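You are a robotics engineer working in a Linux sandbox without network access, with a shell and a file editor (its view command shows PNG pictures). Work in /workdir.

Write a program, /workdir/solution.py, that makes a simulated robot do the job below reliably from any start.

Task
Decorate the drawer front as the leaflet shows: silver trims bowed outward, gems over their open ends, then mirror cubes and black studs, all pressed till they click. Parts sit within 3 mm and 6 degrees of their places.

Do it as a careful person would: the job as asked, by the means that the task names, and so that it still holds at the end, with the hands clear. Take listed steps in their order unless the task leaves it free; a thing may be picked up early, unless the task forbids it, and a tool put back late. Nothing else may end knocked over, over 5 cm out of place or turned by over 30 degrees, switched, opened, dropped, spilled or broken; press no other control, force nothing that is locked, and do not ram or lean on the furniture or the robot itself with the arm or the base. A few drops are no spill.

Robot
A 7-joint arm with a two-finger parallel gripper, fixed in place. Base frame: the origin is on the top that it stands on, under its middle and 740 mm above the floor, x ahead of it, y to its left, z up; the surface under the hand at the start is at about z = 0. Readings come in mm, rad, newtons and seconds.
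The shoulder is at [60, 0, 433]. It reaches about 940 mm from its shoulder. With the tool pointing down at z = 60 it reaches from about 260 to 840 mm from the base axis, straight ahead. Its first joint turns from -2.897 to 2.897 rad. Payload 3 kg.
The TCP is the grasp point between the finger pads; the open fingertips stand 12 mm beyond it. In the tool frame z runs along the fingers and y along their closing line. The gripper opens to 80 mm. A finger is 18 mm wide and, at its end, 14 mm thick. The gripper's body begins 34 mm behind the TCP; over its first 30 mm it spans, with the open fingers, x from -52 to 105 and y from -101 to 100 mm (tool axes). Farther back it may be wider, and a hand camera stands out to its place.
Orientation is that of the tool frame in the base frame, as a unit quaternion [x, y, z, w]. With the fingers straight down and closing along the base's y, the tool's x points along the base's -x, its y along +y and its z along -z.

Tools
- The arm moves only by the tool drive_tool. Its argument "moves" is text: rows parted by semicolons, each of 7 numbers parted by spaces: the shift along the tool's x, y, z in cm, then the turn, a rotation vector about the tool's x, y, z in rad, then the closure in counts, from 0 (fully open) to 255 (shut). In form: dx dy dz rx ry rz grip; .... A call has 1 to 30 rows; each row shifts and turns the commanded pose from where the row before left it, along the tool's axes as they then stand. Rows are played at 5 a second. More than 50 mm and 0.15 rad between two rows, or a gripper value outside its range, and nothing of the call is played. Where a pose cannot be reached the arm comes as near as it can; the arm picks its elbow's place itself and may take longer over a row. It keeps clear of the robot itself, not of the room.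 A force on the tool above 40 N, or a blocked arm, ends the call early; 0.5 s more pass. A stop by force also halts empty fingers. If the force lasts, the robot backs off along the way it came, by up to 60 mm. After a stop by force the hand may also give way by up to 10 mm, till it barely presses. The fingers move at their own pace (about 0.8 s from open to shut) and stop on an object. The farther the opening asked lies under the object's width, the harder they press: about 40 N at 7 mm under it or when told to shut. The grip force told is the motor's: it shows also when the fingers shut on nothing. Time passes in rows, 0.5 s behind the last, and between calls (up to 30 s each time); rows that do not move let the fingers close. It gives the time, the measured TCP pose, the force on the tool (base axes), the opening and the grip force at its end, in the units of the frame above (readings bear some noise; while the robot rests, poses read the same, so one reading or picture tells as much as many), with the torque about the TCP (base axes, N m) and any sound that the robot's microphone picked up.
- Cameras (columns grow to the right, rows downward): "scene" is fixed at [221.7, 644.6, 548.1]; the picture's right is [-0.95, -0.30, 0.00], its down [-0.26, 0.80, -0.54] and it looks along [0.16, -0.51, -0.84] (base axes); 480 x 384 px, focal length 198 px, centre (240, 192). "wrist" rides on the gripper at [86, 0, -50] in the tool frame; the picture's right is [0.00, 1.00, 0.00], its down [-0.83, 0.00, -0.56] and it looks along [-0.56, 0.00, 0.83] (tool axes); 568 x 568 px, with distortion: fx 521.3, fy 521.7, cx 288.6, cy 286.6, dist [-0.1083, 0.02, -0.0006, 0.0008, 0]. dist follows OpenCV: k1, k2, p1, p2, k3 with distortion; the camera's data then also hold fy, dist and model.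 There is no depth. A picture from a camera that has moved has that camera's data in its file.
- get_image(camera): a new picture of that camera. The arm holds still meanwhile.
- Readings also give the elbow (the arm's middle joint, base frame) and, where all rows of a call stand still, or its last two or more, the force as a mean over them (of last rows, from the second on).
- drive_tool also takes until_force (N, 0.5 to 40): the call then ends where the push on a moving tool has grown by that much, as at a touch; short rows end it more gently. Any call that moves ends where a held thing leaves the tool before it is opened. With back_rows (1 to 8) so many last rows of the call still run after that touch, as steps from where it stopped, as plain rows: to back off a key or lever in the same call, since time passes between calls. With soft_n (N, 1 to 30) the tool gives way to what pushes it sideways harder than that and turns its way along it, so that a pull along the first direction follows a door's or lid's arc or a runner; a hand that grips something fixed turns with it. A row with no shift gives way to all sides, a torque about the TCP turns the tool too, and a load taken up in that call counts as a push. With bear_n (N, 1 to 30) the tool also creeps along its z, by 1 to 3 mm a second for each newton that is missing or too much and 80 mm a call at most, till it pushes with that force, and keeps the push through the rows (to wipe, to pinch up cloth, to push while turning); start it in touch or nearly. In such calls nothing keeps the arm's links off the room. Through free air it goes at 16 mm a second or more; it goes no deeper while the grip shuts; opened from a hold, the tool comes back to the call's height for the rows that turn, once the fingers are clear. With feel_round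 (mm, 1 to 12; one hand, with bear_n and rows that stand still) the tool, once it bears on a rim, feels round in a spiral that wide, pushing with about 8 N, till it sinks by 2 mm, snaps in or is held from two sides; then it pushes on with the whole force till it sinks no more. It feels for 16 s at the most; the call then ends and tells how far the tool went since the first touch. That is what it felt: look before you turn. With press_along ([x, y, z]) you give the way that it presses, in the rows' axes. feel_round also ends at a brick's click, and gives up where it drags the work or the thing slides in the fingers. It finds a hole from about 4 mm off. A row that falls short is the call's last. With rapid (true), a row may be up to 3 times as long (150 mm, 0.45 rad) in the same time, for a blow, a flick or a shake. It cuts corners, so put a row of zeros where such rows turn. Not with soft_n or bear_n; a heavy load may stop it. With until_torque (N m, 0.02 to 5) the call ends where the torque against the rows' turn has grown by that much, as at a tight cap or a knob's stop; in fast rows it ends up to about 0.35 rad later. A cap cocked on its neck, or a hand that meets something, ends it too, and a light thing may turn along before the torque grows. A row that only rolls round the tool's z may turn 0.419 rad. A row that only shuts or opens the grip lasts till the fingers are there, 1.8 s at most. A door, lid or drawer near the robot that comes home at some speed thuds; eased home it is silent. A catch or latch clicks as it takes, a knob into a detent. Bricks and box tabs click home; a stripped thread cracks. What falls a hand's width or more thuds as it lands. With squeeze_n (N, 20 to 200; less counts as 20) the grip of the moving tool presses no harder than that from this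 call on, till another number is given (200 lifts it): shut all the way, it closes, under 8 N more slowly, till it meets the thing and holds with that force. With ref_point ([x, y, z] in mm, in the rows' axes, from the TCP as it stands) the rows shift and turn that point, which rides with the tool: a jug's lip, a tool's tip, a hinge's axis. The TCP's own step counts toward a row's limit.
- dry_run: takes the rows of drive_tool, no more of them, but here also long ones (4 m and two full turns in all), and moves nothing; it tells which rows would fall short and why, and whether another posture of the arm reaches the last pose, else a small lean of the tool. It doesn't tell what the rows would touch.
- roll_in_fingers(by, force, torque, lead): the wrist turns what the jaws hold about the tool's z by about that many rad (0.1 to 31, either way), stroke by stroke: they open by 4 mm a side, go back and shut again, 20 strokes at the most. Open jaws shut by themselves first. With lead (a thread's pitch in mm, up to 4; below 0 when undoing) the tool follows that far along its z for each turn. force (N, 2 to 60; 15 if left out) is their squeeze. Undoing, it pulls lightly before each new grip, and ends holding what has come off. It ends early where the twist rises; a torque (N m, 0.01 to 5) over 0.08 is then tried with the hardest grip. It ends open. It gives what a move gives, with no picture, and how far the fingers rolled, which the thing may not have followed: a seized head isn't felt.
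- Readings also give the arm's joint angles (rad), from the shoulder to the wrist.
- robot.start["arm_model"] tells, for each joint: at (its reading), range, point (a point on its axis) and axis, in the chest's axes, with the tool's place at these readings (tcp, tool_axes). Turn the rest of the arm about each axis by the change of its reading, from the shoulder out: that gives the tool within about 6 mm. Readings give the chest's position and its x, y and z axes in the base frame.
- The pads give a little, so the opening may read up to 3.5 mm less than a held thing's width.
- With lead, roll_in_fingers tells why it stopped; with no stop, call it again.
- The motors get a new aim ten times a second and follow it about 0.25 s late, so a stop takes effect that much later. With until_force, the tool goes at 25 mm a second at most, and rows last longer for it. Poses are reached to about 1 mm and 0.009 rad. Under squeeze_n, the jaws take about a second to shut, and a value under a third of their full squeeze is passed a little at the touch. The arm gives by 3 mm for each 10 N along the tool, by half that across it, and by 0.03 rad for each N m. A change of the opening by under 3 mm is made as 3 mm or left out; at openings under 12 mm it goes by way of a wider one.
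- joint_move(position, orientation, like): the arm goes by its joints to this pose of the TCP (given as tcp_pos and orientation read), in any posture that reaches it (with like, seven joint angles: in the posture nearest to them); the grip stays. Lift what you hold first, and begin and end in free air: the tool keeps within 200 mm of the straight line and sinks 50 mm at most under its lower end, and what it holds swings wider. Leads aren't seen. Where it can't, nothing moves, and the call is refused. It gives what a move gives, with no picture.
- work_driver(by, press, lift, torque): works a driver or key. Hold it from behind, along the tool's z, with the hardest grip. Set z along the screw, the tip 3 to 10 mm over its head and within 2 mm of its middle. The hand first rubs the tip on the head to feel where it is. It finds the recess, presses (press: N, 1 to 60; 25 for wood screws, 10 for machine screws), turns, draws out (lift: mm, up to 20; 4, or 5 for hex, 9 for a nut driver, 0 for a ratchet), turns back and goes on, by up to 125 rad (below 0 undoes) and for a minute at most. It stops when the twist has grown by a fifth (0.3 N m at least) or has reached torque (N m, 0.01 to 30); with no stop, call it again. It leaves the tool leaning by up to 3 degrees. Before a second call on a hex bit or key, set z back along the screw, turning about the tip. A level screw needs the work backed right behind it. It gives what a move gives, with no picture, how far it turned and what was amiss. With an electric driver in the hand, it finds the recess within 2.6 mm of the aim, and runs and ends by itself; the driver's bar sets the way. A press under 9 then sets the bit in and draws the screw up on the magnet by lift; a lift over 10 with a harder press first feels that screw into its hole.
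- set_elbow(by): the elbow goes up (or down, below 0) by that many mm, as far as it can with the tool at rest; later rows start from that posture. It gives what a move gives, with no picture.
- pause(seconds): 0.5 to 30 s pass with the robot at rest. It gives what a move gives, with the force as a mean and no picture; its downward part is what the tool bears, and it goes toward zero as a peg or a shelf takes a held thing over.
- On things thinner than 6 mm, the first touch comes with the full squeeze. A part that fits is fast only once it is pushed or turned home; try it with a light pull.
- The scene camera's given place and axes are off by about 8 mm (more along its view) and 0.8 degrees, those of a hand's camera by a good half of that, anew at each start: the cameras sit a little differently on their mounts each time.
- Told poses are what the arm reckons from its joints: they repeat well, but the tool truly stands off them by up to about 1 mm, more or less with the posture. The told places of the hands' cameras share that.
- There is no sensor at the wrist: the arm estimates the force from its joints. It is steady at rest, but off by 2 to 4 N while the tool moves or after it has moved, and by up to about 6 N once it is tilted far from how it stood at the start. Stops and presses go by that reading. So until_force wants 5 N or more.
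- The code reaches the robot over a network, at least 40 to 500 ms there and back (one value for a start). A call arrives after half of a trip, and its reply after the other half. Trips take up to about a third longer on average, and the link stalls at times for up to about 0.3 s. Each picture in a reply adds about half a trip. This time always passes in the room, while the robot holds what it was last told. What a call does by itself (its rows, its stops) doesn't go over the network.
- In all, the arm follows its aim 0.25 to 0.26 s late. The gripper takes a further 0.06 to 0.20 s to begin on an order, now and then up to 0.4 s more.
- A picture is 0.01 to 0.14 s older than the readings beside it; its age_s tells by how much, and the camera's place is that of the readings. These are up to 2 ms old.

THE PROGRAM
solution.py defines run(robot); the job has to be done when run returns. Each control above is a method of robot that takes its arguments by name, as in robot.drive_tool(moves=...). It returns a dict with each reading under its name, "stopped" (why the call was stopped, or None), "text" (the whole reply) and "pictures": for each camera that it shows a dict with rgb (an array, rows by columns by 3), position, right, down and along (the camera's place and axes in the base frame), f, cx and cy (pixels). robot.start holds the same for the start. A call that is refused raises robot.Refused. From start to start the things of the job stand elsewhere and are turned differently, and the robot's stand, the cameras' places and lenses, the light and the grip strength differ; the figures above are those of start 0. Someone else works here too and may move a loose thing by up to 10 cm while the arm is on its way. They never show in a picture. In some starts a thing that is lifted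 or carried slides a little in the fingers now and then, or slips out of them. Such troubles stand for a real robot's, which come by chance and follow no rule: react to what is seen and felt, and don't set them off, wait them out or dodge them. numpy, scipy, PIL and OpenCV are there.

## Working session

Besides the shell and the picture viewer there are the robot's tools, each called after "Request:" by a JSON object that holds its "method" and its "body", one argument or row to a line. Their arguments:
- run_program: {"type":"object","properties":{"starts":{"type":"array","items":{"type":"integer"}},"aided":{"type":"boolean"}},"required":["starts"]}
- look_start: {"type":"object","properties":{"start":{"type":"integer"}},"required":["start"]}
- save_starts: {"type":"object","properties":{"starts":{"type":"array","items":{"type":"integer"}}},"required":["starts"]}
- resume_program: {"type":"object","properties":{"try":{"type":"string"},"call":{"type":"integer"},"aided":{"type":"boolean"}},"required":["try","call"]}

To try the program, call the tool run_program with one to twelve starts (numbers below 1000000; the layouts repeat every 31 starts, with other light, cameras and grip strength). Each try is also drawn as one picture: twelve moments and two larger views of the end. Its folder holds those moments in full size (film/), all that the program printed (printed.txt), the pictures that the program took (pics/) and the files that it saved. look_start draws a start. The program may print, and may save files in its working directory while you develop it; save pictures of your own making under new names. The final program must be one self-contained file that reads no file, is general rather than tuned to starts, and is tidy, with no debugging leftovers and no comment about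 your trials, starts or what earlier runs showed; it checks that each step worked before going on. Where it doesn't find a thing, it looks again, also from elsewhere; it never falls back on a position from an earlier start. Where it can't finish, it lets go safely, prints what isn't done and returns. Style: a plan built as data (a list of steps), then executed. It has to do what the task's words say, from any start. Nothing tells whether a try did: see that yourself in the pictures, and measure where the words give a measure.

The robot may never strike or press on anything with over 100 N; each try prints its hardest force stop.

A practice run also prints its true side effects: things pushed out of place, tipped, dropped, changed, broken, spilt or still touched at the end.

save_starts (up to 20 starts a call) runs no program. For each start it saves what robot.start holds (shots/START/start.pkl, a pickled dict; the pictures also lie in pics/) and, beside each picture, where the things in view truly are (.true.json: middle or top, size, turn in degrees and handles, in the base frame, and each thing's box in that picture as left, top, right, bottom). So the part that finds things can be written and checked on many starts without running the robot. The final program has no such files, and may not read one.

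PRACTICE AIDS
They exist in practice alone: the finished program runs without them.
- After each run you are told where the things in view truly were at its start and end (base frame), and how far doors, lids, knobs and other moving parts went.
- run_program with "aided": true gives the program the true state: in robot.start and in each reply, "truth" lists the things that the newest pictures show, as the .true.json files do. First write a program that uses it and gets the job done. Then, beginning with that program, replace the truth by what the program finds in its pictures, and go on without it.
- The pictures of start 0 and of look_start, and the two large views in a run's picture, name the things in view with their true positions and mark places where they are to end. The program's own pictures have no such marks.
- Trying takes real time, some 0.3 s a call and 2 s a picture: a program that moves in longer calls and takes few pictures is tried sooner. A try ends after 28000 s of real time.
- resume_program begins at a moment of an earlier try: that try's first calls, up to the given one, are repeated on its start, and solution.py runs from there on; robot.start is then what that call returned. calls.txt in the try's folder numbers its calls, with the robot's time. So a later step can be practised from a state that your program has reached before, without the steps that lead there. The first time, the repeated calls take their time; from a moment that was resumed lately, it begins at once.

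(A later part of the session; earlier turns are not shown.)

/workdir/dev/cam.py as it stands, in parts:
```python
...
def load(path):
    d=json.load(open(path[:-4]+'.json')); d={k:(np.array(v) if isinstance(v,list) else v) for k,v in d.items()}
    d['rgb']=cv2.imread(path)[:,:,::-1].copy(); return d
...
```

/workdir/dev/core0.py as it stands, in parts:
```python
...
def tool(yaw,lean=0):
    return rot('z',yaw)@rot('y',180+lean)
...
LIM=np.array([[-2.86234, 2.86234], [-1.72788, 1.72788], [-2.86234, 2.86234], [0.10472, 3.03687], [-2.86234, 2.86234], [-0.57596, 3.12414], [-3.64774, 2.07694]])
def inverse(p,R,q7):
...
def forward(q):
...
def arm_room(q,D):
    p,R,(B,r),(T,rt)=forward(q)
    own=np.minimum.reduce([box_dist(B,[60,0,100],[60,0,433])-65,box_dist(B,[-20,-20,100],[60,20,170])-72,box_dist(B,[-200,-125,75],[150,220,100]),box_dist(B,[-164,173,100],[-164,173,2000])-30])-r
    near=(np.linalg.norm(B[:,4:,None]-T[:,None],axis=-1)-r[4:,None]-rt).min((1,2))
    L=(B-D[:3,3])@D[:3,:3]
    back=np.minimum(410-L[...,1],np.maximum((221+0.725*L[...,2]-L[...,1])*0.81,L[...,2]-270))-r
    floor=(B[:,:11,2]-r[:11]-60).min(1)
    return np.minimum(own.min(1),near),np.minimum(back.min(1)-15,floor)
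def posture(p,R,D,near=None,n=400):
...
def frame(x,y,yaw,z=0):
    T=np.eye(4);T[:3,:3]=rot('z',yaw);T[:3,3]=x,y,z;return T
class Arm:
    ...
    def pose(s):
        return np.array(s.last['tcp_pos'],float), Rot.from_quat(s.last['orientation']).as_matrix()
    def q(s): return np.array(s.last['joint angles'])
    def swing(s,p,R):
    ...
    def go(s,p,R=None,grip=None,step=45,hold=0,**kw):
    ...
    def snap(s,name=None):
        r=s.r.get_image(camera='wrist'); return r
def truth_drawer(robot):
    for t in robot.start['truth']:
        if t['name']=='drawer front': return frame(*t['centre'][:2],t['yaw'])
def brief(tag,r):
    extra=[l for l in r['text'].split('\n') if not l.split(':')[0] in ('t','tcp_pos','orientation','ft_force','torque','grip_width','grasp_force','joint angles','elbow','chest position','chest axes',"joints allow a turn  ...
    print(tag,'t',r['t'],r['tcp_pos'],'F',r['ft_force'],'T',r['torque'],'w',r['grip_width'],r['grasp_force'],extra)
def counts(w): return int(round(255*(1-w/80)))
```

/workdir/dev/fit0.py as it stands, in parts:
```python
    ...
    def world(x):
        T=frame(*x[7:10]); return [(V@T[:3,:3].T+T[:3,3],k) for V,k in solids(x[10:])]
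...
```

View /workdir/dev/a.png

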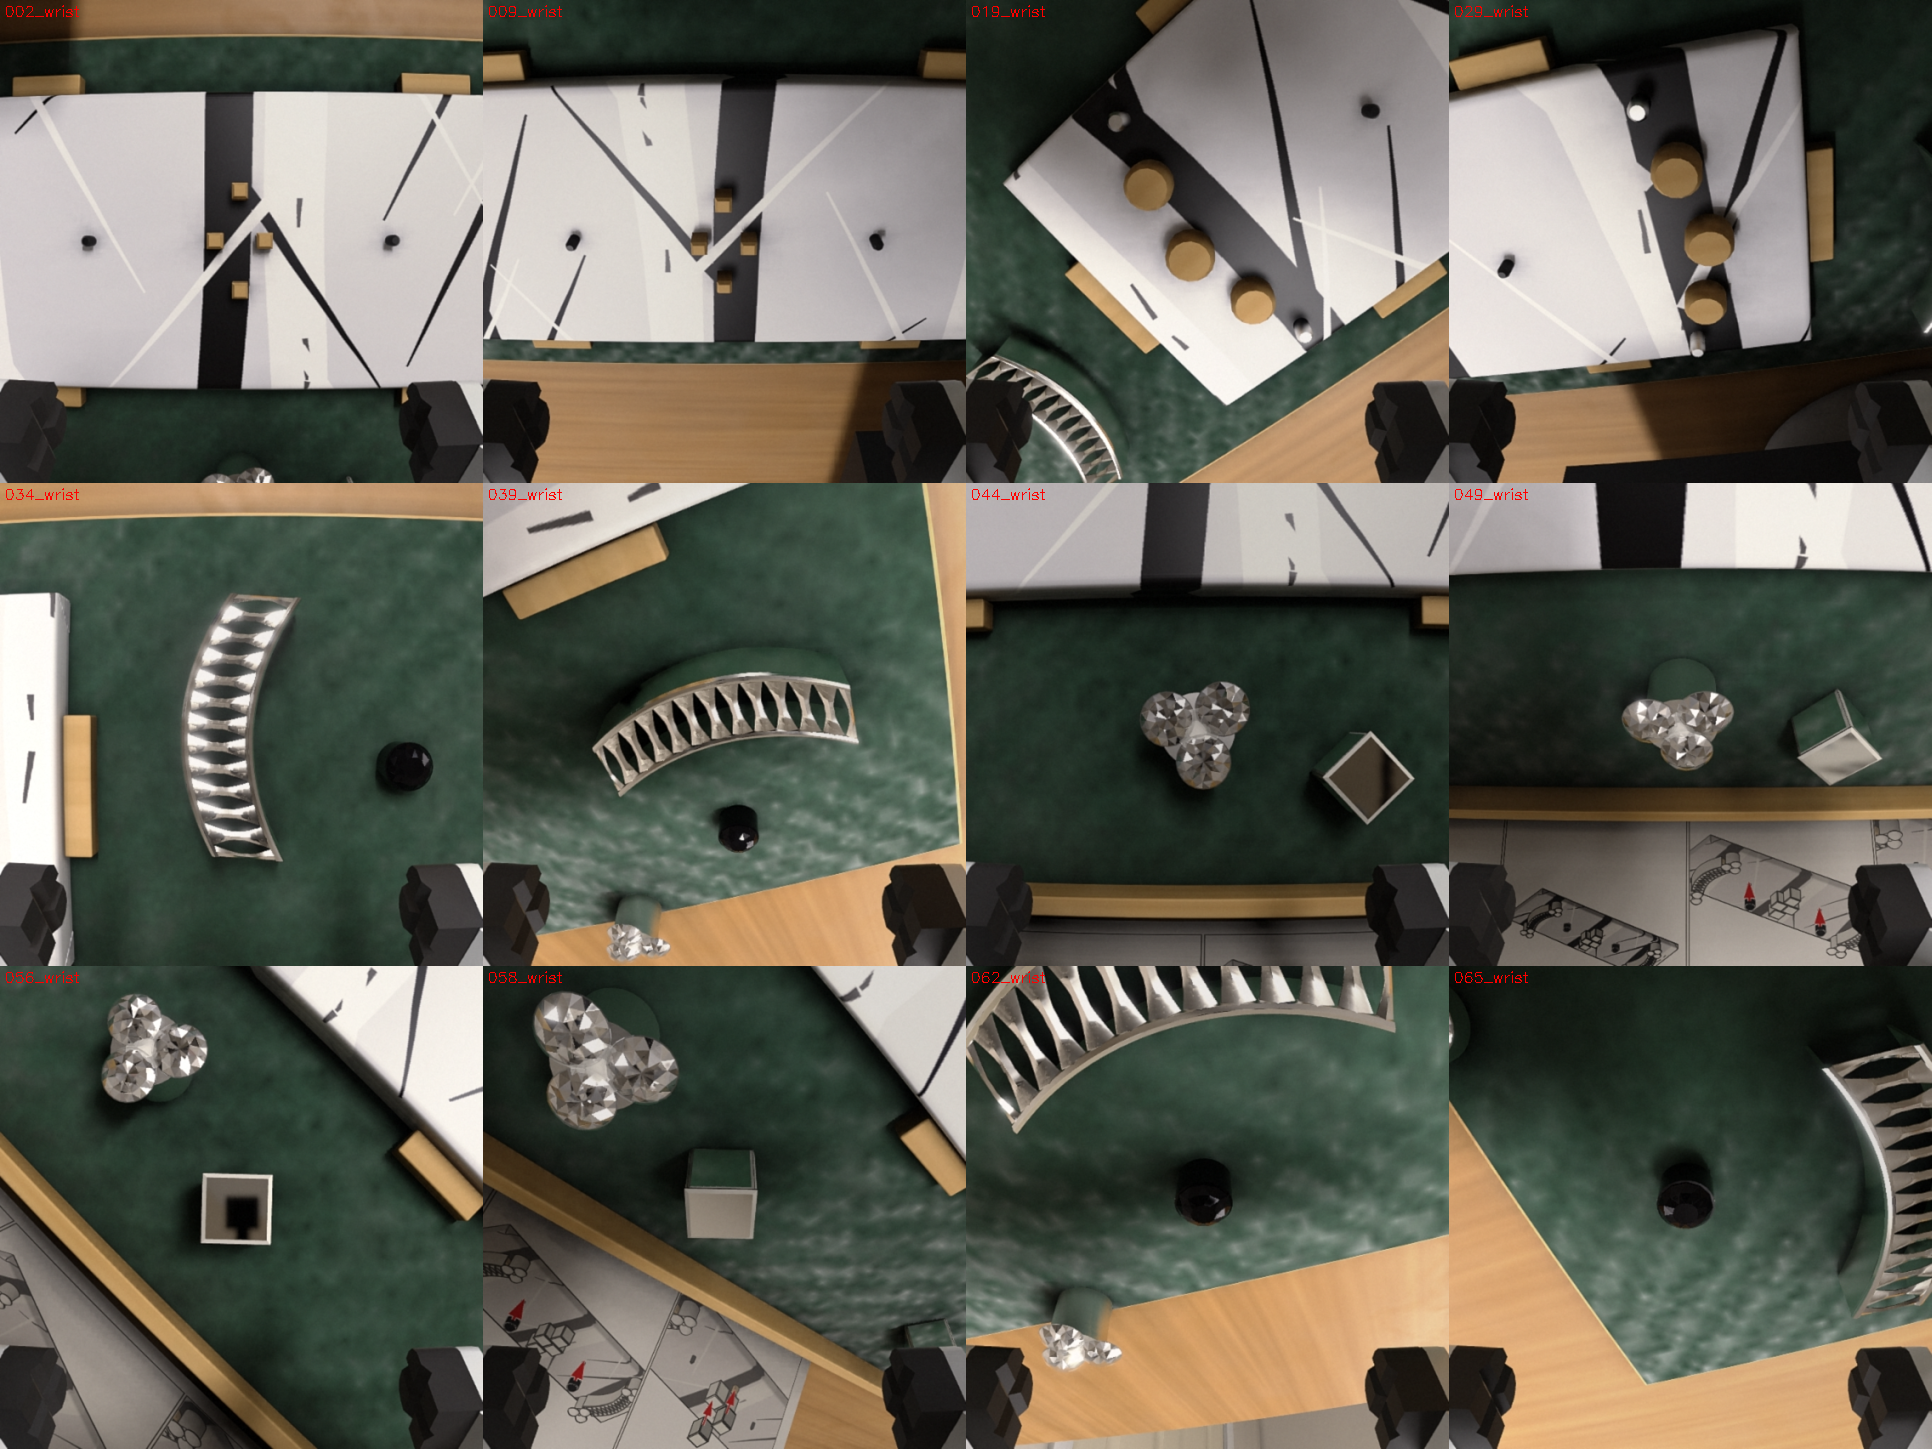

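```bash
cd /workdir; cat > dev/exp.py <<'EOF'
def run(robot):
    D=truth_drawer(robot); a=Arm(robot,D); OFF=np.array([.75,-.43,0])
    jobs=[('trim',frame(234,595,-94,10)@frame(7.5,0,0),D@frame(179.4,0,0,26),(0,0,17),90,27),
          ('trim',frame(236,-5,-86,10)@frame(7.5,0,0),D@frame(-179.4,0,180,26),(0,0,17),90,27)]
    for name,A,B,g,yaw,w in jobs:
        G=np.eye(4);G[:3,:3]=tool(yaw,0);G[:3,3]=g
        if A[1,3]<100: G[:3,:3]=tool(-90,-12)
        P,Q=A@G,B@G; p=P[:3,3]+OFF;q=Q[:3,3]+OFF
        a.swing(p+[0,0,120],P[:3,:3]); a.go(p+[0,0,70],grip=counts(w+16)); a.snap()
        brief('down',a.go(p,step=20))
        brief('shut',a.go(p,grip=255))
        brief('lift',a.go(p+[0,0,120],step=20))
        if not a.swing(q+[0,0,110],Q[:3,:3]): return
        a.go(q+[0,0,55]); a.snap()
        brief('near',a.go(q+[0,0,15],step=20))
        for k in range(14):
            r=a.go(q+[0,0,13-2*k],step=1,hold=2); brief('push %.1f'%(r['tcp_pos'][2]-q[2]),r)
            if r['stopped'] or r['ft_force'][2]>31: break
        a.go(a.pose()[0])
        brief('release',a.go(a.aim[0],grip=counts(w+8)))
        brief('up',a.go(q+[0,0,60],step=20)); print([t for t in a.snap()['truth'] if 'trim' in t['name'] or 'drawer' in t['name']])
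        for y in (0,):
            top=(B@[-y*y/180,y,24+12,1])[:3]+OFF
            a.go(top+[0,0,25],grip=255); a.go(top+[0,0,4])
            for k in range(9):
                r=a.go(top+[0,0,-2*k],step=1,hold=2); brief('press %.1f'%(r['tcp_pos'][2]-top[2]),r)
                if r['stopped'] or r['ft_force'][2]>32: break
            a.go(top+[0,0,40])
        a.go(q+[0,0,110],grip=0); print([t for t in a.snap()['truth'] if 'trim' in t['name'] or 'drawer' in t['name']])
EOF
cat dev/core0.py dev/exp.py > solution.py
```

```text
(no output)
```

Request:
{"method": "run_program", "body": {
  "starts": [7],
  "aided": true
}}

```text
start 7: the program ran to its end; ended at 9 s after 7 calls; force stops 0; side effects: df trim0 is still touched; picture: runs/009_start7/film.png
truly, at the start (base frame, mm): bowed trim middle [234.0, 595.0, 22.0], turned -94.0 degrees; bowed trim middle [236.0, -5.0, 22.0], turned -86.0 degrees; gem plug middle [394.0, 296.0, 25.0], turned -140.0 degrees; gem plug middle [335.0, 715.0, 25.0], turned -2.0 degrees; gem plug middle [398.0, -9.0, 25.0], turned -146.0 degrees; gem plug middle [371.0, -112.0, 25.0], turned -111.0 degrees; mirror cube middle [416.0, 529.0, 22.0], turned 152.0 degrees; mirror cube middle [414.0, 357.0, 22.0], turned 43.0 degrees; mirror cube middle [429.0, 162.0, 22.0], turned 140.0 degrees; mirror cube middle [410.0, 105.0, 22.0], turned -83.0 degrees; black gem stud middle [251.0, 664.0, 19.0], turned 39.0 degrees; drawer front middle [260.0, 295.0, 24.0], turned -90.0 degrees; green project board middle [305.0, 295.0, 13.0], turned -90.0 degrees; leaflet middle [577.0, 295.0, 133.0], turned -90.0 degrees
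truly, at the end (base frame, mm): bowed trim middle [234.0, 594.0, 141.0], turned -94.0 degrees; gem plug middle [335.0, 715.0, 25.0], turned -2.0 degrees; mirror cube middle [416.0, 529.0, 22.0], turned 152.0 degrees; black gem stud middle [251.0, 664.0, 19.0], turned 39.0 degrees; drawer front middle [260.0, 295.0, 24.0], turned -90.0 degrees; green project board middle [305.0, 295.0, 13.0], turned -90.0 degrees; leaflet middle [577.0, 295.0, 133.0], turned -90.0 degrees
swing [234.23 587.09 147.  ] dt 2.4 dq [-0.02  0.    0.02 -0.   -0.02  0.    0.01] err [0.07 0.51 0.1 ] [0.   0.11 0.1 ] None
down t 5.5 [234.6, 587.4, 27.5] F [1.1, -1.4, -0.5] T [0.13, 0.09, 0.13] w 42.8 0.1 []
shut t 6.8 [234.5, 587.0, 27.4] F [0.7, -1.1, -0.2] T [0.08, 0.1, 0.13] w 27.9 27.9 ['mean force: [0.97, -1.32, -0.3]']
lift t 8.8 [234.3, 586.6, 146.7] F [0.0, -0.3, -1.7] T [0.1, 0.05, 0.0] w 27.9 27.8 []
refused it found no way there; nothing moved [-0.51  0.56  1.28  2.93  1.63 -0.53 -0.92] 59.77430616653493
```

```bash
cd /workdir; cat runs/009_start7/calls.txt | cut -c1-300; python - <<'EOF'
import sys; sys.path.insert(0,'dev')
from core0 import *
D=frame(260,295,-90)
G=np.eye(4);G[:3,:3]=tool(90,0);G[:3,3]=(0,0,17)
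P=frame(234,595,-94,10)@frame(7.5,0,0)@G
q0=posture(P[:3,3]+[0,0,120],P[:3,:3],D)[0]; print(q0)
q1=np.array([-0.51,0.56,1.28,2.93,1.63,-0.53,-0.92])
path=np.linspace(q0,q1,11); p,R,_,_=forward(path); print(np.c_[p,R[:,:,2]]); print(arm_room(path,D))
Q=D@frame(179.4,0,0,26)@G
for dz in(0,55,110):
    q=inverse(Q[:3,3]+[0,0,dz],Q[:3,:3],np.linspace(*LIM[6],60)).reshape(-1,7); q=q[((q>LIM[:,0]+.03)&(q<LIM[:,1]-.03)).all(1)]
    print(dz); print(np.c_[q,arm_room(q,D)[0]][::2])
EOF
```

```text
1 2.4 s joint_move
2 3.5 s drive_tool
3 3.8 s get_image
4 5.5 s drive_tool
5 6.8 s drive_tool
6 8.8 s drive_tool
[ 1.28  0.63  0.01  1.96 -0.01  0.55  1.36]
[[233.48 587.52 147.     0.    -0.    -1.  ]
 [246.32 559.98 131.06  -0.13   0.08  -0.99]
 [261.25 531.03 122.13  -0.2    0.17  -0.97]
 [277.44 498.25 117.75  -0.22   0.25  -0.94]
 [292.97 459.83 116.19  -0.2    0.32  -0.93]
 [305.42 414.9  116.53  -0.16   0.35  -0.92]
 [312.45 363.49 118.54  -0.1    0.35  -0.93]
 [312.18 306.43 122.49  -0.05   0.31  -0.95]
 [303.43 245.07 129.    -0.01   0.24  -0.97]
 [285.64 181.14 138.82   0.01   0.13  -0.99]
 [258.87 116.62 152.77  -0.     0.    -1.  ]]
(array([167.07, 195.8 , 209.06, 209.06, 185.19, 162.51, 144.73, 119.55,  92.74,  88.63,  59.29]), array([176.  , 158.59, 146.49, 138.85, 135.1 , 134.93, 138.14, 144.61, 154.19, 166.66, 181.77]))
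0
[[  0.11   0.63   0.14   2.62  -2.5    0.14  -3.55  -0.75]
 [  0.23   0.63   0.08   2.6   -2.63   0.1   -3.36  -0.75]
 [  0.32   0.63   0.05   2.58  -2.76   0.07  -3.16  -0.75]
 [  0.72   0.63  -0.04   2.57   2.78   0.07  -2.1   -0.75]
 [  0.81   0.63  -0.08   2.59   2.64   0.1   -1.9   -0.75]
 [  0.92   0.63  -0.13   2.62   2.52   0.13  -1.71  -0.75]
 [  1.06   0.64  -0.22   2.65   2.39   0.19  -1.51  -0.75]
 [  1.26   0.66  -0.34   2.69   2.29   0.27  -1.32  -0.75]
 [  1.5    0.72  -0.49   2.73   2.2    0.4   -1.12  -0.75]
 [  1.79   0.84  -0.66   2.77   2.15   0.58  -0.93  -0.75]
 [  2.08   1.03  -0.79   2.81   2.16   0.82  -0.74  -0.75]
 [  2.35   1.28  -0.84   2.85   2.21   1.09  -0.54 -11.47]
 [  2.61   1.53  -0.79   2.89   2.32   1.35  -0.35 -44.91]
 [ -1.68   1.64   0.75   2.9   -2.39   1.46   1.3  -22.14]
 [ -1.43   1.41   0.83   2.87  -2.26   1.22   1.49  -0.75]
 [ -1.17   1.15   0.82   2.83  -2.18   0.95   1.69  -0.75]
 [ -0.89   0.92   0.73   2.79  -2.15   0.69   1.88  -0.75]
 [  0.31   0.71   0.24   2.97   0.31  -0.55   0.23  -0.75]
 [  0.45   0.7    0.08   2.98   0.1   -0.53   0.43  -0.75]
 [  0.59   0.7   -0.08   2.98  -0.1   -0.53   0.62  -0.75]
 [  0.73   0.71  -0.24   2.97  -0.31  -0.55   0.82  -0.75]
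 [ -1.77  -0.68   2.73   2.71   2.24   0.33  -1.22  -0.75]
 [ -1.5   -0.77   2.56   2.75   2.17   0.48  -1.03  -0.75]
 [ -1.21  -0.92   2.41   2.79   2.15   0.69  -0.83  -0.75]
 [ -0.92  -1.15   2.32   2.83   2.18   0.95  -0.64  -0.75]
 [ -0.66  -1.41   2.32   2.87   2.26   1.23  -0.45 -38.61]
 [ -0.41  -1.64   2.39   2.9    2.39   1.46  -0.25 -37.44]
 [  1.58  -1.53  -2.35   2.89  -2.32   1.35   1.4   -7.84]
 [  1.84  -1.28  -2.31   2.85  -2.21   1.09   1.59  -0.75]
 [  2.11  -1.03  -2.35   2.81  -2.16   0.82   1.79  -0.75]
 [  2.4   -0.83  -2.48   2.77  -2.15   0.58   1.98  -0.75]]
55
[[  0.31   0.42  -0.03   2.71  -2.45  -0.02  -3.55  41.73]
 [  0.38   0.43  -0.05   2.68  -2.59  -0.04  -3.36  41.73]
 [  0.43   0.44  -0.05   2.66  -2.74  -0.05  -3.16  41.73]
 [  0.59   0.44   0.04   2.65   2.82  -0.06  -2.19  41.73]
 [  0.64   0.43   0.05   2.66   2.68  -0.05  -2.    41.73]
 [  0.69   0.43   0.04   2.69   2.54  -0.03  -1.8   41.73]
 [  0.77   0.42   0.01   2.72   2.39  -0.01  -1.61  41.73]
 [  0.9    0.41  -0.06   2.76   2.25   0.03  -1.42  41.73]
 [  1.1    0.41  -0.21   2.8    2.12   0.1   -1.22  41.73]
 [  1.43   0.44  -0.47   2.84   2.01   0.22  -1.03  41.73]
 [  1.86   0.58  -0.8    2.88   1.95   0.44  -0.83  41.73]
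 [  2.25   0.89  -1.01   2.93   1.97   0.79  -0.64  19.92]
 [  2.54   1.28  -1.02   2.97   2.07   1.2   -0.45 -35.55]
 [ -1.62   1.46   0.98   2.99  -2.14   1.38   1.4   -7.83]
 [ -1.35   1.08   1.03   2.95  -2.01   0.99   1.59  11.43]
 [ -1.02   0.71   0.93   2.91  -1.95   0.6    1.79  28.11]
 [ -0.59   0.49   0.64   2.86  -1.97   0.31   1.98  41.73]
 [  1.17   0.59  -0.81   2.99  -1.    -0.5    1.4   -0.08]
 [ -1.71  -0.44   2.67   2.84   2.01   0.22  -1.03  41.73]
 [ -1.28  -0.58   2.34   2.88   1.95   0.44  -0.83  41.73]
 [ -0.89  -0.89   2.14   2.93   1.97   0.79  -0.64  19.92]
 [ -0.6   -1.28   2.12   2.97   2.07   1.2   -0.45 -35.55]
 [  1.52  -1.46  -2.16   2.99  -2.14   1.38   1.4   -7.83]
 [  1.79  -1.08  -2.11   2.95  -2.01   0.99   1.59  11.43]
 [  2.12  -0.71  -2.22   2.91  -1.95   0.6    1.79  28.11]
 [  2.55  -0.49  -2.5    2.86  -1.97   0.31   1.98  41.73]]
110
[[  0.92   0.26  -0.62   2.76  -2.4   -0.22  -3.55  59.51]
 [  0.83   0.26  -0.48   2.73  -2.56  -0.22  -3.36  59.51]
 [  0.74   0.25  -0.36   2.71  -2.72  -0.21  -3.16  59.51]
 [  0.36   0.25   0.28   2.7    2.81  -0.21  -2.19  59.51]
 [  0.28   0.25   0.4    2.72   2.66  -0.21  -2.    59.51]
 [  0.19   0.26   0.53   2.74   2.5   -0.22  -1.8   59.51]
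 [  0.09   0.26   0.67   2.78   2.34  -0.22  -1.61  59.51]
 [ -0.01   0.27   0.81   2.81   2.18  -0.24  -1.42  59.51]
 [ -0.14   0.29   0.96   2.86   2.    -0.26  -1.22  59.51]
 [ -0.32   0.36   1.13   2.9    1.8   -0.34  -1.03  59.51]
 [  1.51   0.49  -1.25   2.93  -1.67  -0.47   1.98 -16.07]
 [ -2.27  -0.26   2.59   2.75  -2.48  -0.22  -3.45  59.51]
 [ -2.36  -0.25   2.72   2.72  -2.64  -0.21  -3.26  59.51]
 [ -2.83  -0.25  -2.8    2.71   2.73  -0.21  -2.1   59.51]
 [  2.67  -0.49  -1.89   2.93   1.66  -0.47  -0.93  59.51]]
```

```bash
cd /workdir; python - <<'EOF'
import sys; sys.path.insert(0,'dev')
from core0 import *
for s in range(31):
    st=pickle.load(open(f'shots/{s}/start.pkl','rb'))
    q=np.array(st['joint angles']); p,R,_,_=forward(q[None])
    print(s,p[0]-st['tcp_pos'],st['chest position'],q, list(st['pictures'])) if s%3==0 else 0
print(st['arm_model']); print(st['text']); print({k:v for k,v in st['pictures']['scene'].items() if k!='rgb'})
EOF
```

```text
0 [-0.27  0.31  0.28] [0.1, 0.1, 433.0] [ 1.15 -0.22  0.44  2.71  0.15  0.64  1.46] ['scene', 'wrist']
3 [-0.09  0.11  0.4 ] [0.2, -0.1, 433.1] [ 0.67 -0.1   0.03  2.7   0.01  0.55  0.69] ['scene', 'wrist']
6 [-0.35  0.25 -0.08] [0.4, 0.1, 432.9] [1.5  0.01 0.01 2.53 0.   0.6  1.51] ['scene', 'wrist']
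9 [0.03 0.36 0.13] [-0.0, -0.1, 432.9] [ 1.12 -0.1   0.68  2.71  0.12  0.51  1.69] ['scene', 'wrist']
12 [0.   0.26 0.1 ] [0.1, 0.1, 433.0] [ 0.27 -0.26  0.04  2.56  0.01  0.83  0.3 ] ['scene', 'wrist']
15 [0.03 0.17 0.18] [-0.1, -0.0, 433.0] [ 1.16  0.03  0.01  2.47 -0.    0.64  1.18] ['scene', 'wrist']
18 [0.1  0.43 0.66] [-0.0, 0.1, 433.1] [ 1.07 -0.16  0.68  2.56  0.15  0.71  1.62] ['scene', 'wrist']
21 [0.39 0.38 0.53] [-0.1, -0.1, 433.2] [ 0.66  0.14  0.01  2.36 -0.    0.63  0.67] ['scene', 'wrist']
24 [ 0.2  -0.44 -0.17] [0.0, 0.0, 432.9] [ 0.03 -0.13  0.05  2.63  0.01  0.64  0.07] ['scene', 'wrist']
27 [ 0.13 -0.13  0.2 ] [0.0, 0.0, 433.2] [0.73 0.05 0.   2.32 0.   0.77 0.73] ['scene', 'wrist']
30 [-0.32 -0.22 -0.16] [-0.1, 0.1, 433.1] [ 1.29 -0.3   0.23  2.76  0.11  0.68  1.42] ['scene', 'wrist']
{'at': [1.29154, -0.30212, 0.22637, 2.76024, 0.10926, 0.67893, 1.42419], 'range': [[-2.86234, 2.86234], [-1.72788, 1.72788], [-2.86234, 2.86234], [0.10472, 3.03687], [-2.86234, 2.86234], [-0.57596, 3.12414], [-3.64774, 2.07694]], 'point': [[60.0, 0.0, 0.0], [60.0, 0.0, 0.0], [34.1, -90.4, 301.7], [37.4, -11.5, 325.6], [73.1, 291.5, 78.3], [73.1, 291.5, 78.3], [85.9, 378.6, -28.6]], 'axis': [[0.0, 0.0, 1.0], [-0.9612, 0.2757, 0.0], [-0.0821, -0.2861, 0.9547], [-0.9958, 0.0627, -0.0668], [0.0913, 0.6214, -0.7782], [-0.9891, 0.1476, 0.0018], [-0.0017, 0.0004, -1.0]], 'slides': [False, False, False, False, False, False, False], 'tcp': [85.7, 378.6, -128.6], 'tool_axes': [[-1.0, 0.0016, 0.0017], [0.0016, 1.0, 0.0004], [-0.0017, 0.0004, -1.0]]}
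t: 0.0
tcp_pos: [85.6, 378.5, 304.1]
orientation: [0.001, 1.0, 0.0, -0.001]
ft_force: [0.0, 0.0, 0.0]
torque: [0.0, 0.0, 0.0]
grip_width: 80.1
grasp_force: 0.0
joint angles: [1.292, -0.302, 0.227, 2.761, 0.11, 0.679, 1.424]
elbow: [37.2, -12.2, 759.1]
chest position: [-0.1, 0.1, 433.1]
chest axes: [[1.0, 0.0004, 0.0], [-0.0004, 1.0, 0.0], [0.0, 0.0, 1.0]]
{'position': array([398.2, 645.6, 547.5]), 'right': array([-0.92,  0.38,  0.  ]), 'down': array([ 0.34,  0.82, -0.46]), 'along': array([-0.17, -0.42, -0.89]), 'f': 160.9, 'cx': 240.0, 'cy': 192.0, 'age_s': 0.024}
```

```bash
mkdir -p /workdir/src; cd /workdir; cat > src/10_head.py <<'EOF'
"""Decorate the drawer front: trims, gems, mirror cubes and black studs, each pressed till it clicks.

Lengths are in mm, angles in degrees, forces in N. A pose is a 4 x 4 matrix in the base frame.
A part's frame has its origin under its middle. The drawer's frame lies on the table under the
drawer's middle, with x along the drawer and y toward the leaflet.
"""
import itertools
from dataclasses import dataclass

import cv2
import numpy as np
from scipy import ndimage, optimize
from scipy.spatial.transform import Rotation


class Trouble(Exception):
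    """A step did not work out."""


# ---------------------------------------------------------------- geometry

UP = np.array([0.0, 0.0, 1.0])


def pose(x=0.0, y=0.0, z=0.0, yaw=0.0, pitch=0.0):
    out = np.eye(4)
    out[:3, :3] = Rotation.from_euler("ZY", [yaw, pitch], degrees=True).as_matrix()
    out[:3, 3] = x, y, z
    return out


def hand_pose(point, yaw, lean):
    """The fingers point down at this point; a positive lean raises the camera's side."""
    return pose(*point, yaw, 180 + lean)


def shifted(frame, by):
    out = frame.copy()
    out[:3, 3] += by
    return out


def placed(frame, points):
    return np.asarray(points, float) @ frame[:3, :3].T + frame[:3, 3]


def local(frame, points):
    return (np.asarray(points, float) - frame[:3, 3]) @ frame[:3, :3]


def yaw_of(frame):
    return np.degrees(np.arctan2(frame[1, 0], frame[0, 0]))


def apart(a, b):
    """The level distance between two poses."""
    return np.linalg.norm(a[:2, 3] - b[:2, 3])


def dot(a, b):
    return (a * b).sum(-1)


def ring(radius, z, x=0.0, y=0.0, count=20):
    angle = np.arange(count) * 2 * np.pi / count
    return np.stack([x + radius * np.cos(angle), y + radius * np.sin(angle), np.full(count, z)], 1)


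def square(half, z, x=0.0, y=0.0):
    return np.array([[x + a * half, y + b * half, z] for a, b in ((1, 1), (-1, 1), (-1, -1), (1, -1))])


def block(x0, x1, y0, y1, z0, z1):
    return np.array(list(itertools.product((x0, x1), (y0, y1), (z0, z1))), float)


def lattice(xs, ys, zs):
    return np.array(list(itertools.product(xs, ys, zs)), float)


# ---------------------------------------------------------------- the things of the job

BOARD_TOP, SEAT, PEG_TOP = 10.0, 26.0, 38.0
BOARD = (-435, 435, -120, 210)
DRAWER = (-225, 225, -80.5, 80.5)
SIGNS = (1, -1)

TRIM_PLACES = [pose(179.4, 0, SEAT, 0), pose(-179.4, 0, SEAT, 180)]
GEM_PLACES = [pose(162.8 * a, 64.4 * b, SEAT) for a in SIGNS for b in SIGNS]
INNER_CUBE_PLACES = [pose(12.7 * a, 0, SEAT) for a in SIGNS]
OUTER_CUBE_PLACES = [pose(0, 25.4 * b, SEAT) for b in SIGNS]
STUD_PLACES = [pose(80 * a, 0, SEAT) for a in SIGNS]


def round_peg(x, y, radius, top_radius):
    return np.vstack([ring(radius, SEAT, x, y), ring(radius, 35, x, y), ring(top_radius, PEG_TOP, x, y)])


def square_peg(x, y):
    return np.vstack([square(4, SEAT, x, y), square(4, 35, x, y), square(2.85, PEG_TOP, x, y)])


WOODEN_PEGS = ([round_peg(179.4 * a, 0, 11.2, 9.4) for a in SIGNS]
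               + [round_peg(171.8 * a, 36.05 * b, 10.3, 9.4) for a in SIGNS for b in SIGNS]
               + [square_peg(*place[:2, 3]) for place in INNER_CUBE_PLACES + OUTER_CUBE_PLACES])
METAL_PINS = [round_peg(*place[:2, 3], 3.6, 2.5) for place in GEM_PLACES + STUD_PLACES]
FIXTURES = ([block(*BOARD, 0, BOARD_TOP), block(-435, 435, 198, 210, 0, 26), block(*DRAWER, 0, SEAT),
             block(-238, 238, -31, 31, 0, 22), block(640, 1200, -600, 420, 0, 150)]
            + [block(80 * a, 142 * a, -93, 93, 0, 22) for a in SIGNS] + WOODEN_PEGS + METAL_PINS)
ROBOT_PLATE = block(-200, 150, -125, 220, 75, 100)

LOBES = [(0.0, -11.8), (10.2, 5.9), (-10.2, 5.9)]


def trim_edge(side, z, ys):
    return np.stack([np.sqrt(90 ** 2 - ys ** 2) - 90 + 13.5 * side, ys, np.full(len(ys), z)], 1)


def trim_solids():
    cuts = np.linspace(-50.3, 50.3, 9)
    return [np.vstack([trim_edge(side, z, cuts[i:i + 2]) for side in SIGNS for z in (0, 24)]) for i in range(8)]


@dataclass(frozen=True, eq=False)
class Kind:
    name: str
    solids: list      # convex pieces, as corner points
    height: float
    turns: tuple      # the turns that leave it looking the same
    grasps: list      # (grasp point, the hand's yaw) in its frame
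    width: float      # between the fingers


TRIM = Kind("trim", trim_solids(), 24, (0,), [((0, 0, 17), yaw) for yaw in (90, 270)], 28)
GEM = Kind("gem", [np.vstack([ring(13.5, 0), ring(13.5, 22)])]
           + [np.vstack([ring(10, 25, *lobe), ring(5.5, 31, *lobe)]) for lobe in LOBES],
           31, (0, 120, 240),
           [(placed(pose(yaw=turn), (0, 5.9, 25)), turn + yaw) for turn in (0, 120, 240) for yaw in (90, 270)], 40)
CUBE = Kind("cube", [block(-12.3, 12.3, -12.3, 12.3, 0, 24.5)], 24.5, (0, 90, 180, 270),
            [((0, 0, 21), yaw) for yaw in (0, 90, 180, 270)], 24.6)
STUD = Kind("stud", [np.vstack([ring(10, 0), ring(10, 14), ring(5.5, 18)])], 18, tuple(range(0, 360, 30)),
            [((0, 0, 14), yaw) for yaw in range(0, 360, 30)], 20)


@dataclass(eq=False)
class Part:
    kind: Kind
    pose: np.ndarray

    def solids(self):
        return [placed(self.pose, solid) for solid in self.kind.solids]

    def upright(self):
        return self.pose[2, 2] > 0.9

EOF
cat > src/20_kin.py <<'EOF'

# ---------------------------------------------------------------- the arm's shape and the room it has

SHOULDER = np.array([60.0, 0.0, 433.0])
UPPER_ARM, ELBOW_OFFSET, FOREARM, WRIST_OFFSET, HAND = 316.0, 82.5, 384.0, 88.0, 207.0
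JOINT_LIMITS = np.array([[-2.862, 2.862], [-1.728, 1.728], [-2.862, 2.862], [0.105, 3.037],
                         [-2.862, 2.862], [-0.576, 3.124], [-3.648, 2.077]])
CAMERA_PLACE, CAMERA_AXIS = np.array([86.0, 0.0, -50.0]), np.array([-0.562, 0.0, 0.827])
CAMERA_DOWN_LEAN = 34


def inverse(frame, samples=240):
    """Joint angles (rad) that put the TCP at this pose, for many angles of the last joint."""
    q7 = np.linspace(*JOINT_LIMITS[6], samples)
    x, y, z, tcp = frame[:3].T
    side = np.outer(-np.cos(q7), x) + np.outer(np.sin(q7), y)
    wrist = tcp - HAND * z - WRIST_OFFSET * side - SHOULDER
    along, across = UPPER_ARM * FOREARM - ELBOW_OFFSET ** 2, ELBOW_OFFSET * (UPPER_ARM + FOREARM)

    def angle(a, b, axis):
        return np.arctan2(dot(np.cross(a, b), axis), dot(a, b))

    with np.errstate(invalid="ignore"):
        stretch = (dot(wrist, wrist) - UPPER_ARM ** 2 - FOREARM ** 2 - 2 * ELBOW_OFFSET ** 2) / 2
        q4 = np.arctan2(across, along) + np.arccos(stretch / np.hypot(along, across))
        ahead = FOREARM + UPPER_ARM * np.cos(q4) + ELBOW_OFFSET * np.sin(q4)
        aside = -ELBOW_OFFSET - UPPER_ARM * np.sin(q4) + ELBOW_OFFSET * np.cos(q4)
        spread = np.arccos(ahead / np.hypot(dot(wrist, side), dot(wrist, z)))
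        q6 = (np.arctan2(dot(wrist, side), dot(wrist, z)) + np.stack([spread, -spread]) + 1.5) % (2 * np.pi) - 1.5
        fore = np.cos(q6)[..., None] * z + np.sin(q6)[..., None] * side
        normal = (wrist - ahead[:, None] * fore) / aside[:, None]
        upper = np.cos(q4)[:, None] * fore - np.sin(q4)[:, None] * normal
        q1, q2 = np.arctan2(upper[..., 1], upper[..., 0]), np.arccos(upper[..., 2])
    axis2, axis4 = np.stack([-np.sin(q1), np.cos(q1), 0 * q1], -1), np.cross(fore, normal)
    q3, q5 = angle(axis2, axis4, upper), angle(axis4, np.cross(side, z), fore)
    joints = np.stack(np.broadcast_arrays(q1, q2, q3, q4, q5, q6, q7), -1).reshape(-1, 7)
    mirrored = joints * [1, -1, 1, 1, 1, 1, 1]
    mirrored[:, [0, 2]] -= np.pi * np.sign(mirrored[:, [0, 2]])
    joints = np.vstack([joints, mirrored])
    return joints[limit_margin(joints) > 0.08]


def limit_margin(joints):
    return np.minimum(joints - JOINT_LIMITS[:, 0], JOINT_LIMITS[:, 1] - joints).min(-1)


class Body:
    """The arm in several postures: the TCP's poses, and balls that enclose the links."""

    def __init__(self, joints):
        cos, sin = np.cos(joints.T)[..., None], np.sin(joints.T)[..., None]
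        out = cos[0] * [1, 0, 0] + sin[0] * [0, 1, 0]
        axis2, upper = np.cross(UP, out), sin[1] * out + cos[1] * UP
        axis4 = cos[2] * axis2 + sin[2] * np.cross(upper, axis2)
        bend = np.cross(axis4, upper)
        elbow, fore = SHOULDER + UPPER_ARM * upper + ELBOW_OFFSET * bend, cos[3] * upper + sin[3] * bend
        wrist = elbow + FOREARM * fore - ELBOW_OFFSET * np.cross(axis4, fore)
        axis6 = cos[4] * axis4 + sin[4] * np.cross(fore, axis4)
        swing = np.cross(axis6, fore)
        z, side = cos[5] * fore + sin[5] * swing, sin[5] * fore - cos[5] * swing
        x, y = sin[6] * axis6 - cos[6] * side, sin[6] * side + cos[6] * axis6
        tcp = wrist + WRIST_OFFSET * side + HAND * z
        self.frames = np.tile(np.eye(4), (len(joints), 1, 1))
        self.frames[:, :3] = np.stack([x, y, z, tcp], -1)
        trunk = [(SHOULDER + 75 * a * axis2, 60) for a in SIGNS] + [(SHOULDER + d * upper, 60) for d in (120, 190)]
        elbow = [(elbow + 60 * a * axis4, 58) for a in SIGNS] + [(wrist - 290 * fore, 60)]
        links = [(wrist - 210 * fore + 20 * axis6, 60), (wrist - 130 * fore + 80 * axis6, 35),
                 (wrist - 65 * fore + 85 * axis6, 35), (wrist + 70 * axis6, 58), (wrist, 55),
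                 (tcp - 232 * z, 52), (tcp - 190 * z, 52), (tcp - 135 * z, 46)]
        hand = ([(tcp - 122 * z - 62 * y, 28), (tcp - 60 * z + 92 * x, 19), (tcp - 72 * z - 36 * x, 21)]
                + [(tcp - back * z + wide * y, 28) for back in (60, 85) for wide in (-76, -38, 0, 38, 76)])
        self.trunk, self.links = self.pack(trunk), self.pack(elbow + links)
        self.lower, self.whole = self.pack(links + hand), self.pack(elbow + links + hand)

    @staticmethod
    def pack(balls):
        return np.stack([centre for centre, _ in balls], 1), np.array([radius for _, radius in balls], float)

    def own_room(self):
        """How far the arm stays from itself and from its stand."""
        centres, radii = self.whole
        stand = [((60, 0, 100), SHOULDER, 65), ((-20, -20, 100), (60, 20, 170), 72),
                 (ROBOT_PLATE.min(0), ROBOT_PLATE.max(0), 0), ((-164, 173, 100), (-164, 173, 2000), 30)]
        gaps = [(np.linalg.norm(centres - np.clip(centres, low, high), axis=-1) - radii - thick).min(1)
                for low, high, thick in stand]
        (centres, radii), (trunk, trunk_radii) = self.lower, self.trunk
        between = np.linalg.norm(centres[:, :, None] - trunk[:, None], axis=-1) - radii[:, None] - trunk_radii
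        return np.minimum.reduce(gaps + [between.min((1, 2))])


def finger_points(opening):
    """Points on the fingers, in the tool frame."""
    levels = []
    for z in np.linspace(12, -34, 13):
        half, thick = np.interp(z, (-34, 12), (11, 9)), np.interp(z, (-34, -8, 12), (27, 17, 14))
        offsets = opening / 2 + np.linspace(0, thick, 6)
        levels.append(lattice(np.linspace(-half, half, 7), np.r_[offsets, -offsets], [z]))
    return np.vstack(levels)


PALM_POINTS = np.vstack([lattice(np.linspace(-22, 22, 5), np.linspace(-101, 101, 21), [-34]),
                         lattice([-32, 32], np.linspace(-101, 101, 21), [-50, -75, -100]),
                         lattice([-52, -40], [-16, 0, 16], [-55, -70, -85]),
                         lattice([75], [-14, 0, 14], [-57]), lattice([96], [-14, 0, 14], [-42]),
                         lattice([108], [-14, 0, 14], [-62])])


class Relief:
    """How high things stand, on a grid of millimetres over the table."""

    CORNER, SHAPE = np.array([-400, -900]), (2000, 1600)

    def __init__(self, solids):
        self.heights = np.zeros(self.SHAPE, np.uint8)
        for solid in sorted(solids, key=lambda points: points[:, 2].max()):
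            outline = cv2.convexHull(np.round((solid[:, :2] - self.CORNER) * 16).astype(np.int32))
            cv2.fillConvexPoly(self.heights, outline, int(round(solid[:, 2].max())), shift=4)
        self.widened = {}

    def gap(self, points, margin):
        """How high the points are above everything within the margin around them."""
        if margin not in self.widened:
            shape = cv2.MORPH_ELLIPSE if margin < 6 else cv2.MORPH_RECT
            self.widened[margin] = cv2.dilate(self.heights, cv2.getStructuringElement(shape, (2 * margin + 1,) * 2))
        cells = np.clip(np.round(points[..., :2] - self.CORNER).astype(int), 0, np.array(self.SHAPE[::-1]) - 1)
        return points[..., 2] - self.widened[margin][cells[..., 1], cells[..., 0]]

    def admits(self, frame, opening):
        """Whether the hand, opened that far, can come straight down to this pose."""
        return (self.gap(placed(frame, finger_points(opening)), 1).min() > 1
                and self.gap(placed(frame, PALM_POINTS), 8).min() > 6)


class World:
    """What the program knows of the room."""

    def __init__(self):
        self.drawer = None
        self.loose, self.fitted = [], []

    def relief(self, without=None, extra=()):
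        solids = [ROBOT_PLATE]
        if self.drawer is not None:
            solids += [placed(self.drawer, solid) for solid in FIXTURES]
        for part in [*self.loose, *self.fitted, *extra]:
            if part is not without:
                solids += part.solids()
        return Relief(solids)

    def room(self, body):
        """How much room the arm has to spare toward the table, the leaflet and the wall."""
        centres, radii = body.links
        floor = (centres[..., 2] - radii).min(1) - 55
        centres, radii = body.whole
        if self.drawer is None:
            return np.minimum(floor, (660 - np.linalg.norm(centres[..., :2], axis=-1) - radii).min(1))
        x, y, z = local(self.drawer, centres).transpose(2, 0, 1)
        leaflet = np.maximum.reduce([(221 + 0.725 * z - y) * 0.81, z - 270, abs(x) - 225])
        return np.minimum(floor, (np.minimum(leaflet, 405 - y) - radii).min(1) - 12)

    def postures(self, frame):
        """The postures in which the arm is clear at this pose, and how strained each one is."""
        joints = inverse(frame)
        joints = joints[(joints[:, 5] < 2.3) & (joints[:, 3] > 0.6)]
        if not len(joints):
            return joints, np.zeros(0)
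        body = Body(joints)
        own, room = body.own_room(), self.room(body)
        strain = (0.4 * joints[:, 2] ** 2 + 0.4 * joints[:, 4] ** 2 + 0.04 * np.maximum(0, 30 - own)
                  + 0.01 * np.maximum(0, 30 - room) + 4 * np.maximum(0, 0.3 - limit_margin(joints))
                  + np.maximum(0, 1.1 - joints[:, 3]))
        clear = (own > 8) & (room > 0)
        return joints[clear], strain[clear]

    def strain(self, *frames):
        """The strain of the easiest posture that serves all these nearby poses."""
        joints, strain = self.postures(frames[0])
        for frame in frames[1:]:
            if not len(joints):
                break
            others, other_strain = self.postures(frame)
            near = abs(joints[:, None] - others).max(-1) < 0.45
            strain = np.maximum(strain, np.where(near, other_strain, np.inf).min(1, initial=np.inf))
        return strain.min(initial=np.inf)

EOF
cat > src/30_arm.py <<'EOF'

# ---------------------------------------------------------------- moving the arm

OPEN, SHUT = 80.0, 0.0


class Arm:
    """The robot's controls, in terms of poses."""

    def __init__(self, robot, world):
        self.robot, self.world = robot, world
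        self.reply = robot.start
        self.aim, self.opening = self.pose, OPEN
        self.load = np.zeros((0, 3))
        self.clicks = 0

    @property
    def pose(self):
        frame = pose(*self.reply["tcp_pos"])
        frame[:3, :3] = Rotation.from_quat(self.reply["orientation"]).as_matrix()
        return frame

    @property
    def joints(self):
        return np.array(self.reply["joint angles"], float)

    @property
    def force(self):
        return np.array(self.reply["ft_force"], float)

    @property
    def width(self):
        return self.reply["grip_width"]

    def call(self, control, **arguments):
        self.reply = getattr(self.robot, control)(**arguments)
        self.clicks += any(line.startswith("heard") and ("snap" in line or "click" in line)
                           for line in self.reply["text"].splitlines())
        return self.reply

    def go(self, goal=None, step=40.0, opening=None, still=0, **options):
        """Move in a straight line, so many mm a row, then stand for some rows. False if stopped."""
        goal = self.aim if goal is None else goal
        self.opening = self.opening if opening is None else opening
        shift = goal[:3, 3] - self.aim[:3, 3]
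        turn = Rotation.from_matrix(self.aim[:3, :3].T @ goal[:3, :3]).as_rotvec()
        count = int(np.ceil(max(np.linalg.norm(shift) / step, np.linalg.norm(turn) / 0.12) - 1e-6))
        rows = []
        for i in range(count):
            axes = self.aim[:3, :3] @ Rotation.from_rotvec(turn * i / count).as_matrix()
            rows.append([*(shift @ axes / count / 10), *(turn / count)])
        rows += [[0] * 6] * (still if count else max(still, 1))
        grip = int(round(255 * (1 - np.clip(self.opening, SHUT, OPEN) / OPEN)))
        lines = [" ".join(f"{value:.5f}" for value in row) + f" {grip}" for row in rows]
        for first in range(0, len(lines), 30):
            if self.call("drive_tool", moves=";".join(lines[first:first + 30]), **options)["stopped"]:
                self.aim = self.pose
                return False
        self.aim = goal
        return True

    def travel(self, goal, onward=None):
        """Go through free air to the goal, in a posture that also suits the onward pose."""
        relief = self.world.relief()
        joints, cost = self.world.postures(goal)
        if onward is not None:
            others, other_cost = self.world.postures(onward)
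            jumps = abs(joints[:, None] - others).max(-1)
            cost = cost + (other_cost + 4 * jumps).min(1, initial=100)
        cost = cost + 0.02 * ((joints - self.joints) ** 2).sum(1)
        for _ in range(6):
            if not np.isfinite(cost).any():
                break
            end = joints[cost.argmin()]
            cost[abs(joints - end).max(1) < 0.25] = np.inf
            for route in self.routes(end, relief):
                try:
                    for via in route[:-1]:
                        self.swing(Body(via[None]).frames[0], via)
                    self.swing(goal, end)
                    return
                except self.robot.Refused as refusal:
                    print("REFUSED", refusal, self.joints, route)
                    continue
        raise Trouble("the arm finds no way to where it has to go")

    def swing(self, goal, joints):
        self.call("joint_move", position=goal[:3, 3].tolist(), like=joints.tolist(),
                  orientation=Rotation.from_matrix(goal[:3, :3]).as_quat().tolist())
        self.aim = self.pose if self.reply["stopped"] else goal
        if self.reply["stopped"]:
            raise Trouble(f"the arm was stopped on its way: {self.reply['stopped']}")

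    def routes(self, end, relief):
        """Lists of postures that lead to the end: low and direct, else by way of raised postures."""
        def hub(joints):
            x, y = Body(joints[None]).frames[0, :2, 3] - SHOULDER[:2]
            return np.array([np.arctan2(y, x), -0.1, 0, 2.3, 0, 0.95, joints[6]])

        for raised in (False, True):
            stops = [self.joints, hub(self.joints), hub(end), end] if raised else [self.joints, end]
            legs = [self.route(a, b, relief, 3) for a, b in zip(stops, stops[1:])]
            if all(legs):
                yield sum(legs, [])

    def route(self, start, end, relief, depth):
        """Postures that lead from start to end; a way that is not clear is split in the middle."""
        if self.clear(start, end, relief):
            return [end]
        middle = (start + end) / 2
        frames = Body(np.array([start, middle, end])).frames
        level = max(frames[1, 2, 3], frames[[0, 2], 2, 3].mean())
        for rise in (8, 50, 140) if depth else ():
            via = shifted(frames[1], UP * (level + rise - frames[1, 2, 3]))
            joints, strain = self.world.postures(via)
            if len(joints):
                via = joints[(((joints - middle) ** 2).sum(1) + 0.1 * strain).argmin()]
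                if abs(via - middle).max() < 0.8 and self.clear(via, via, relief):
                    first = self.route(start, via, relief, depth - 1)
                    second = first and self.route(via, end, relief, depth - 1)
                    if second:
                        return first + second
        return None

    def clear(self, start, end, relief):
        """Whether the arm and its load stay clear while the joints turn evenly from start to end."""
        body = Body(np.linspace(start, end, 3 + int(abs(end - start).max() / 0.04)))
        points = np.vstack([lattice([-10, 10], [-55, -30, 0, 30, 55], [12]), PALM_POINTS[::2], self.load])
        points = points @ body.frames[:, :3, :3].transpose(0, 2, 1) + body.frames[:, None, :3, 3]
        spare = np.stack([body.own_room() - 6, self.world.room(body) + 2, relief.gap(points, 12).min(1) - 12])
        if (spare < np.minimum(0, spare[:, :1] - 1)).any() or (spare[:, -1] < -6).any():
            return False
        tcp = body.frames[:, :3, 3]
        astray = np.linalg.norm(tcp - np.linspace(tcp[0], tcp[-1], len(tcp)), axis=1).max()
        return astray < 150 and tcp[:, 2].min() > tcp[[0, -1], 2].min() - 35

    def view_poses(self, point, distance, yaws, leans):
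        """Hand poses from which the camera looks at the point, the handiest first."""
        relief, found = self.world.relief(), []
        for rank, lean in enumerate(leans):
            for yaw in yaws:
                frame = hand_pose((0, 0, 0), yaw, lean)
                eye = point - frame[:3, :3] @ CAMERA_AXIS * distance
                frame[:3, 3] = eye - frame[:3, :3] @ CAMERA_PLACE
                joints, strain = self.world.postures(frame)
                if len(joints) and relief.gap(np.linspace(point + 40 * UP, eye, 20), 8).min() > 0:
                    cost = strain + 0.03 * ((joints - self.joints) ** 2).sum(1)
                    found.append((cost.min() + 0.5 * rank, frame))
            if any(cost < 0.5 * rank + 0.8 for cost, _ in found):
                break
        return [frame for _, frame in sorted(found, key=lambda entry: entry[0])]

    def aim_camera(self, point, distance, yaws=range(0, 360, 20), leans=(34, 46, 22, 58, 10, 0)):
        for frame in self.view_poses(np.asarray(point, float), distance, yaws, leans)[:4]:
            try:
                self.travel(frame)
                return True
            except Trouble:
                if self.reply["stopped"]:
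                    raise
        return False

EOF
cat > dev/devlib.py <<'EOF'

import pickle, time
np.set_printoptions(precision=2,suppress=True,linewidth=170)
KINDS={'bowed trim':TRIM,'gem plug':GEM,'mirror cube':CUBE,'black gem stud':STUD}
def truth_drawer(tr):
    for t in tr:
        if t['name']=='drawer front': return pose(*t['centre'][:2],0,t['yaw'])
def truth_part(t):
    k=KINDS[t['name']]; off={TRIM:(7.6,0),GEM:(0,2.9)}.get(k,(0,0))
    return Part(k,pose(*t['centre'][:2],t['foot_top_z'][0],t['yaw'])@pose(*off))
def merge_truth(known,tr):
    for t in tr:
        if t['name'] in KINDS and not any(u['name']==t['name'] and np.hypot(*(np.array(u['centre'])-t['centre'])[:2])<8 for u in known): known.append(t)
def brief(tag,r):
    extra=[l for l in r['text'].split('\n') if not l.split(':')[0] in ('t','tcp_pos','orientation','ft_force','torque','grip_width','grasp_force','joint angles','elbow','chest position','chest axes',"joints allow a turn about the tool's z of",'truth')]
    print(tag,'t',r['t'],r['tcp_pos'],'F',r['ft_force'],'T',r['torque'],'w',r['grip_width'],r['grasp_force'],extra)
EOF
cat > dev/exp.py <<'EOF'
def run(robot):
    w=World(); a=Arm(robot,w); w.drawer=D=truth_drawer(robot.start['truth']); known=[]; merge_truth(known,robot.start['truth']); shots=[]
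    sw=a.swing
    def swing(goal,q):
        q0=a.joints;t=a.reply['t']; sw(goal,q)
        print('  swing dt %.1f dq %.2f'%(a.reply['t']-t,abs(q-q0).max()),'miss %.2f'%abs(a.joints-q).max(),q)
    a.swing=swing
    def shot(tag):
        r=a.call('get_image',camera='wrist'); merge_truth(known,r['truth']); shots.append((tag,r['pictures']['wrist'],a.pose)); print(tag,a.pose[:3,3],a.pose[:3,2])
    y0=yaw_of(D)
    for x in(-420,-210,0,210,420):
        if a.aim_camera(placed(D,(x,40,10)),380): shot('survey')
        else: print('NO VIEW',x)
    for x in(170,0,-170):
        for yaws,leans in ((range(0,360,20),(34,46,22)),(None,(5,15,25,50))):
            if yaws is None:
                yy=np.degrees(np.arctan2(-a.pose[1,0],-a.pose[0,0])); yaws=yy+np.arange(90,271,20)
            if a.aim_camera(placed(D,(x,0,30)),210,yaws,leans): shot('cal')
            else: print('NO VIEW',x)
    w.loose=[truth_part(t) for t in known]
    print(len(known),[ (t['name'],t['centre'],t['tilt']) for t in known if t['tilt']>3 or t['foot_top_z'][0]<8])
    done=set()
    for t in sorted(known,key=lambda t:-abs(local(D,t['centre'])[0])):
        odd=t['tilt']>3 or abs(local(D,t['centre'])[0])>415
        if t['name'] in done and not odd: continue
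        done.add(t['name'])
        if a.aim_camera(np.array(t['centre']),190): shot(('close',t))
        else: print('NO VIEW',t)
        if a.aim_camera(np.array(t['centre']),170,leans=(0,-15,15)): shot(('slant',t))
    pickle.dump(dict(D=D,known=known,shots=shots),open('data.pkl','wb'))
EOF
cat src/10_head.py src/20_kin.py src/30_arm.py dev/devlib.py dev/exp.py > solution.py; python -c "import solution"
```

```text
(no output)
```

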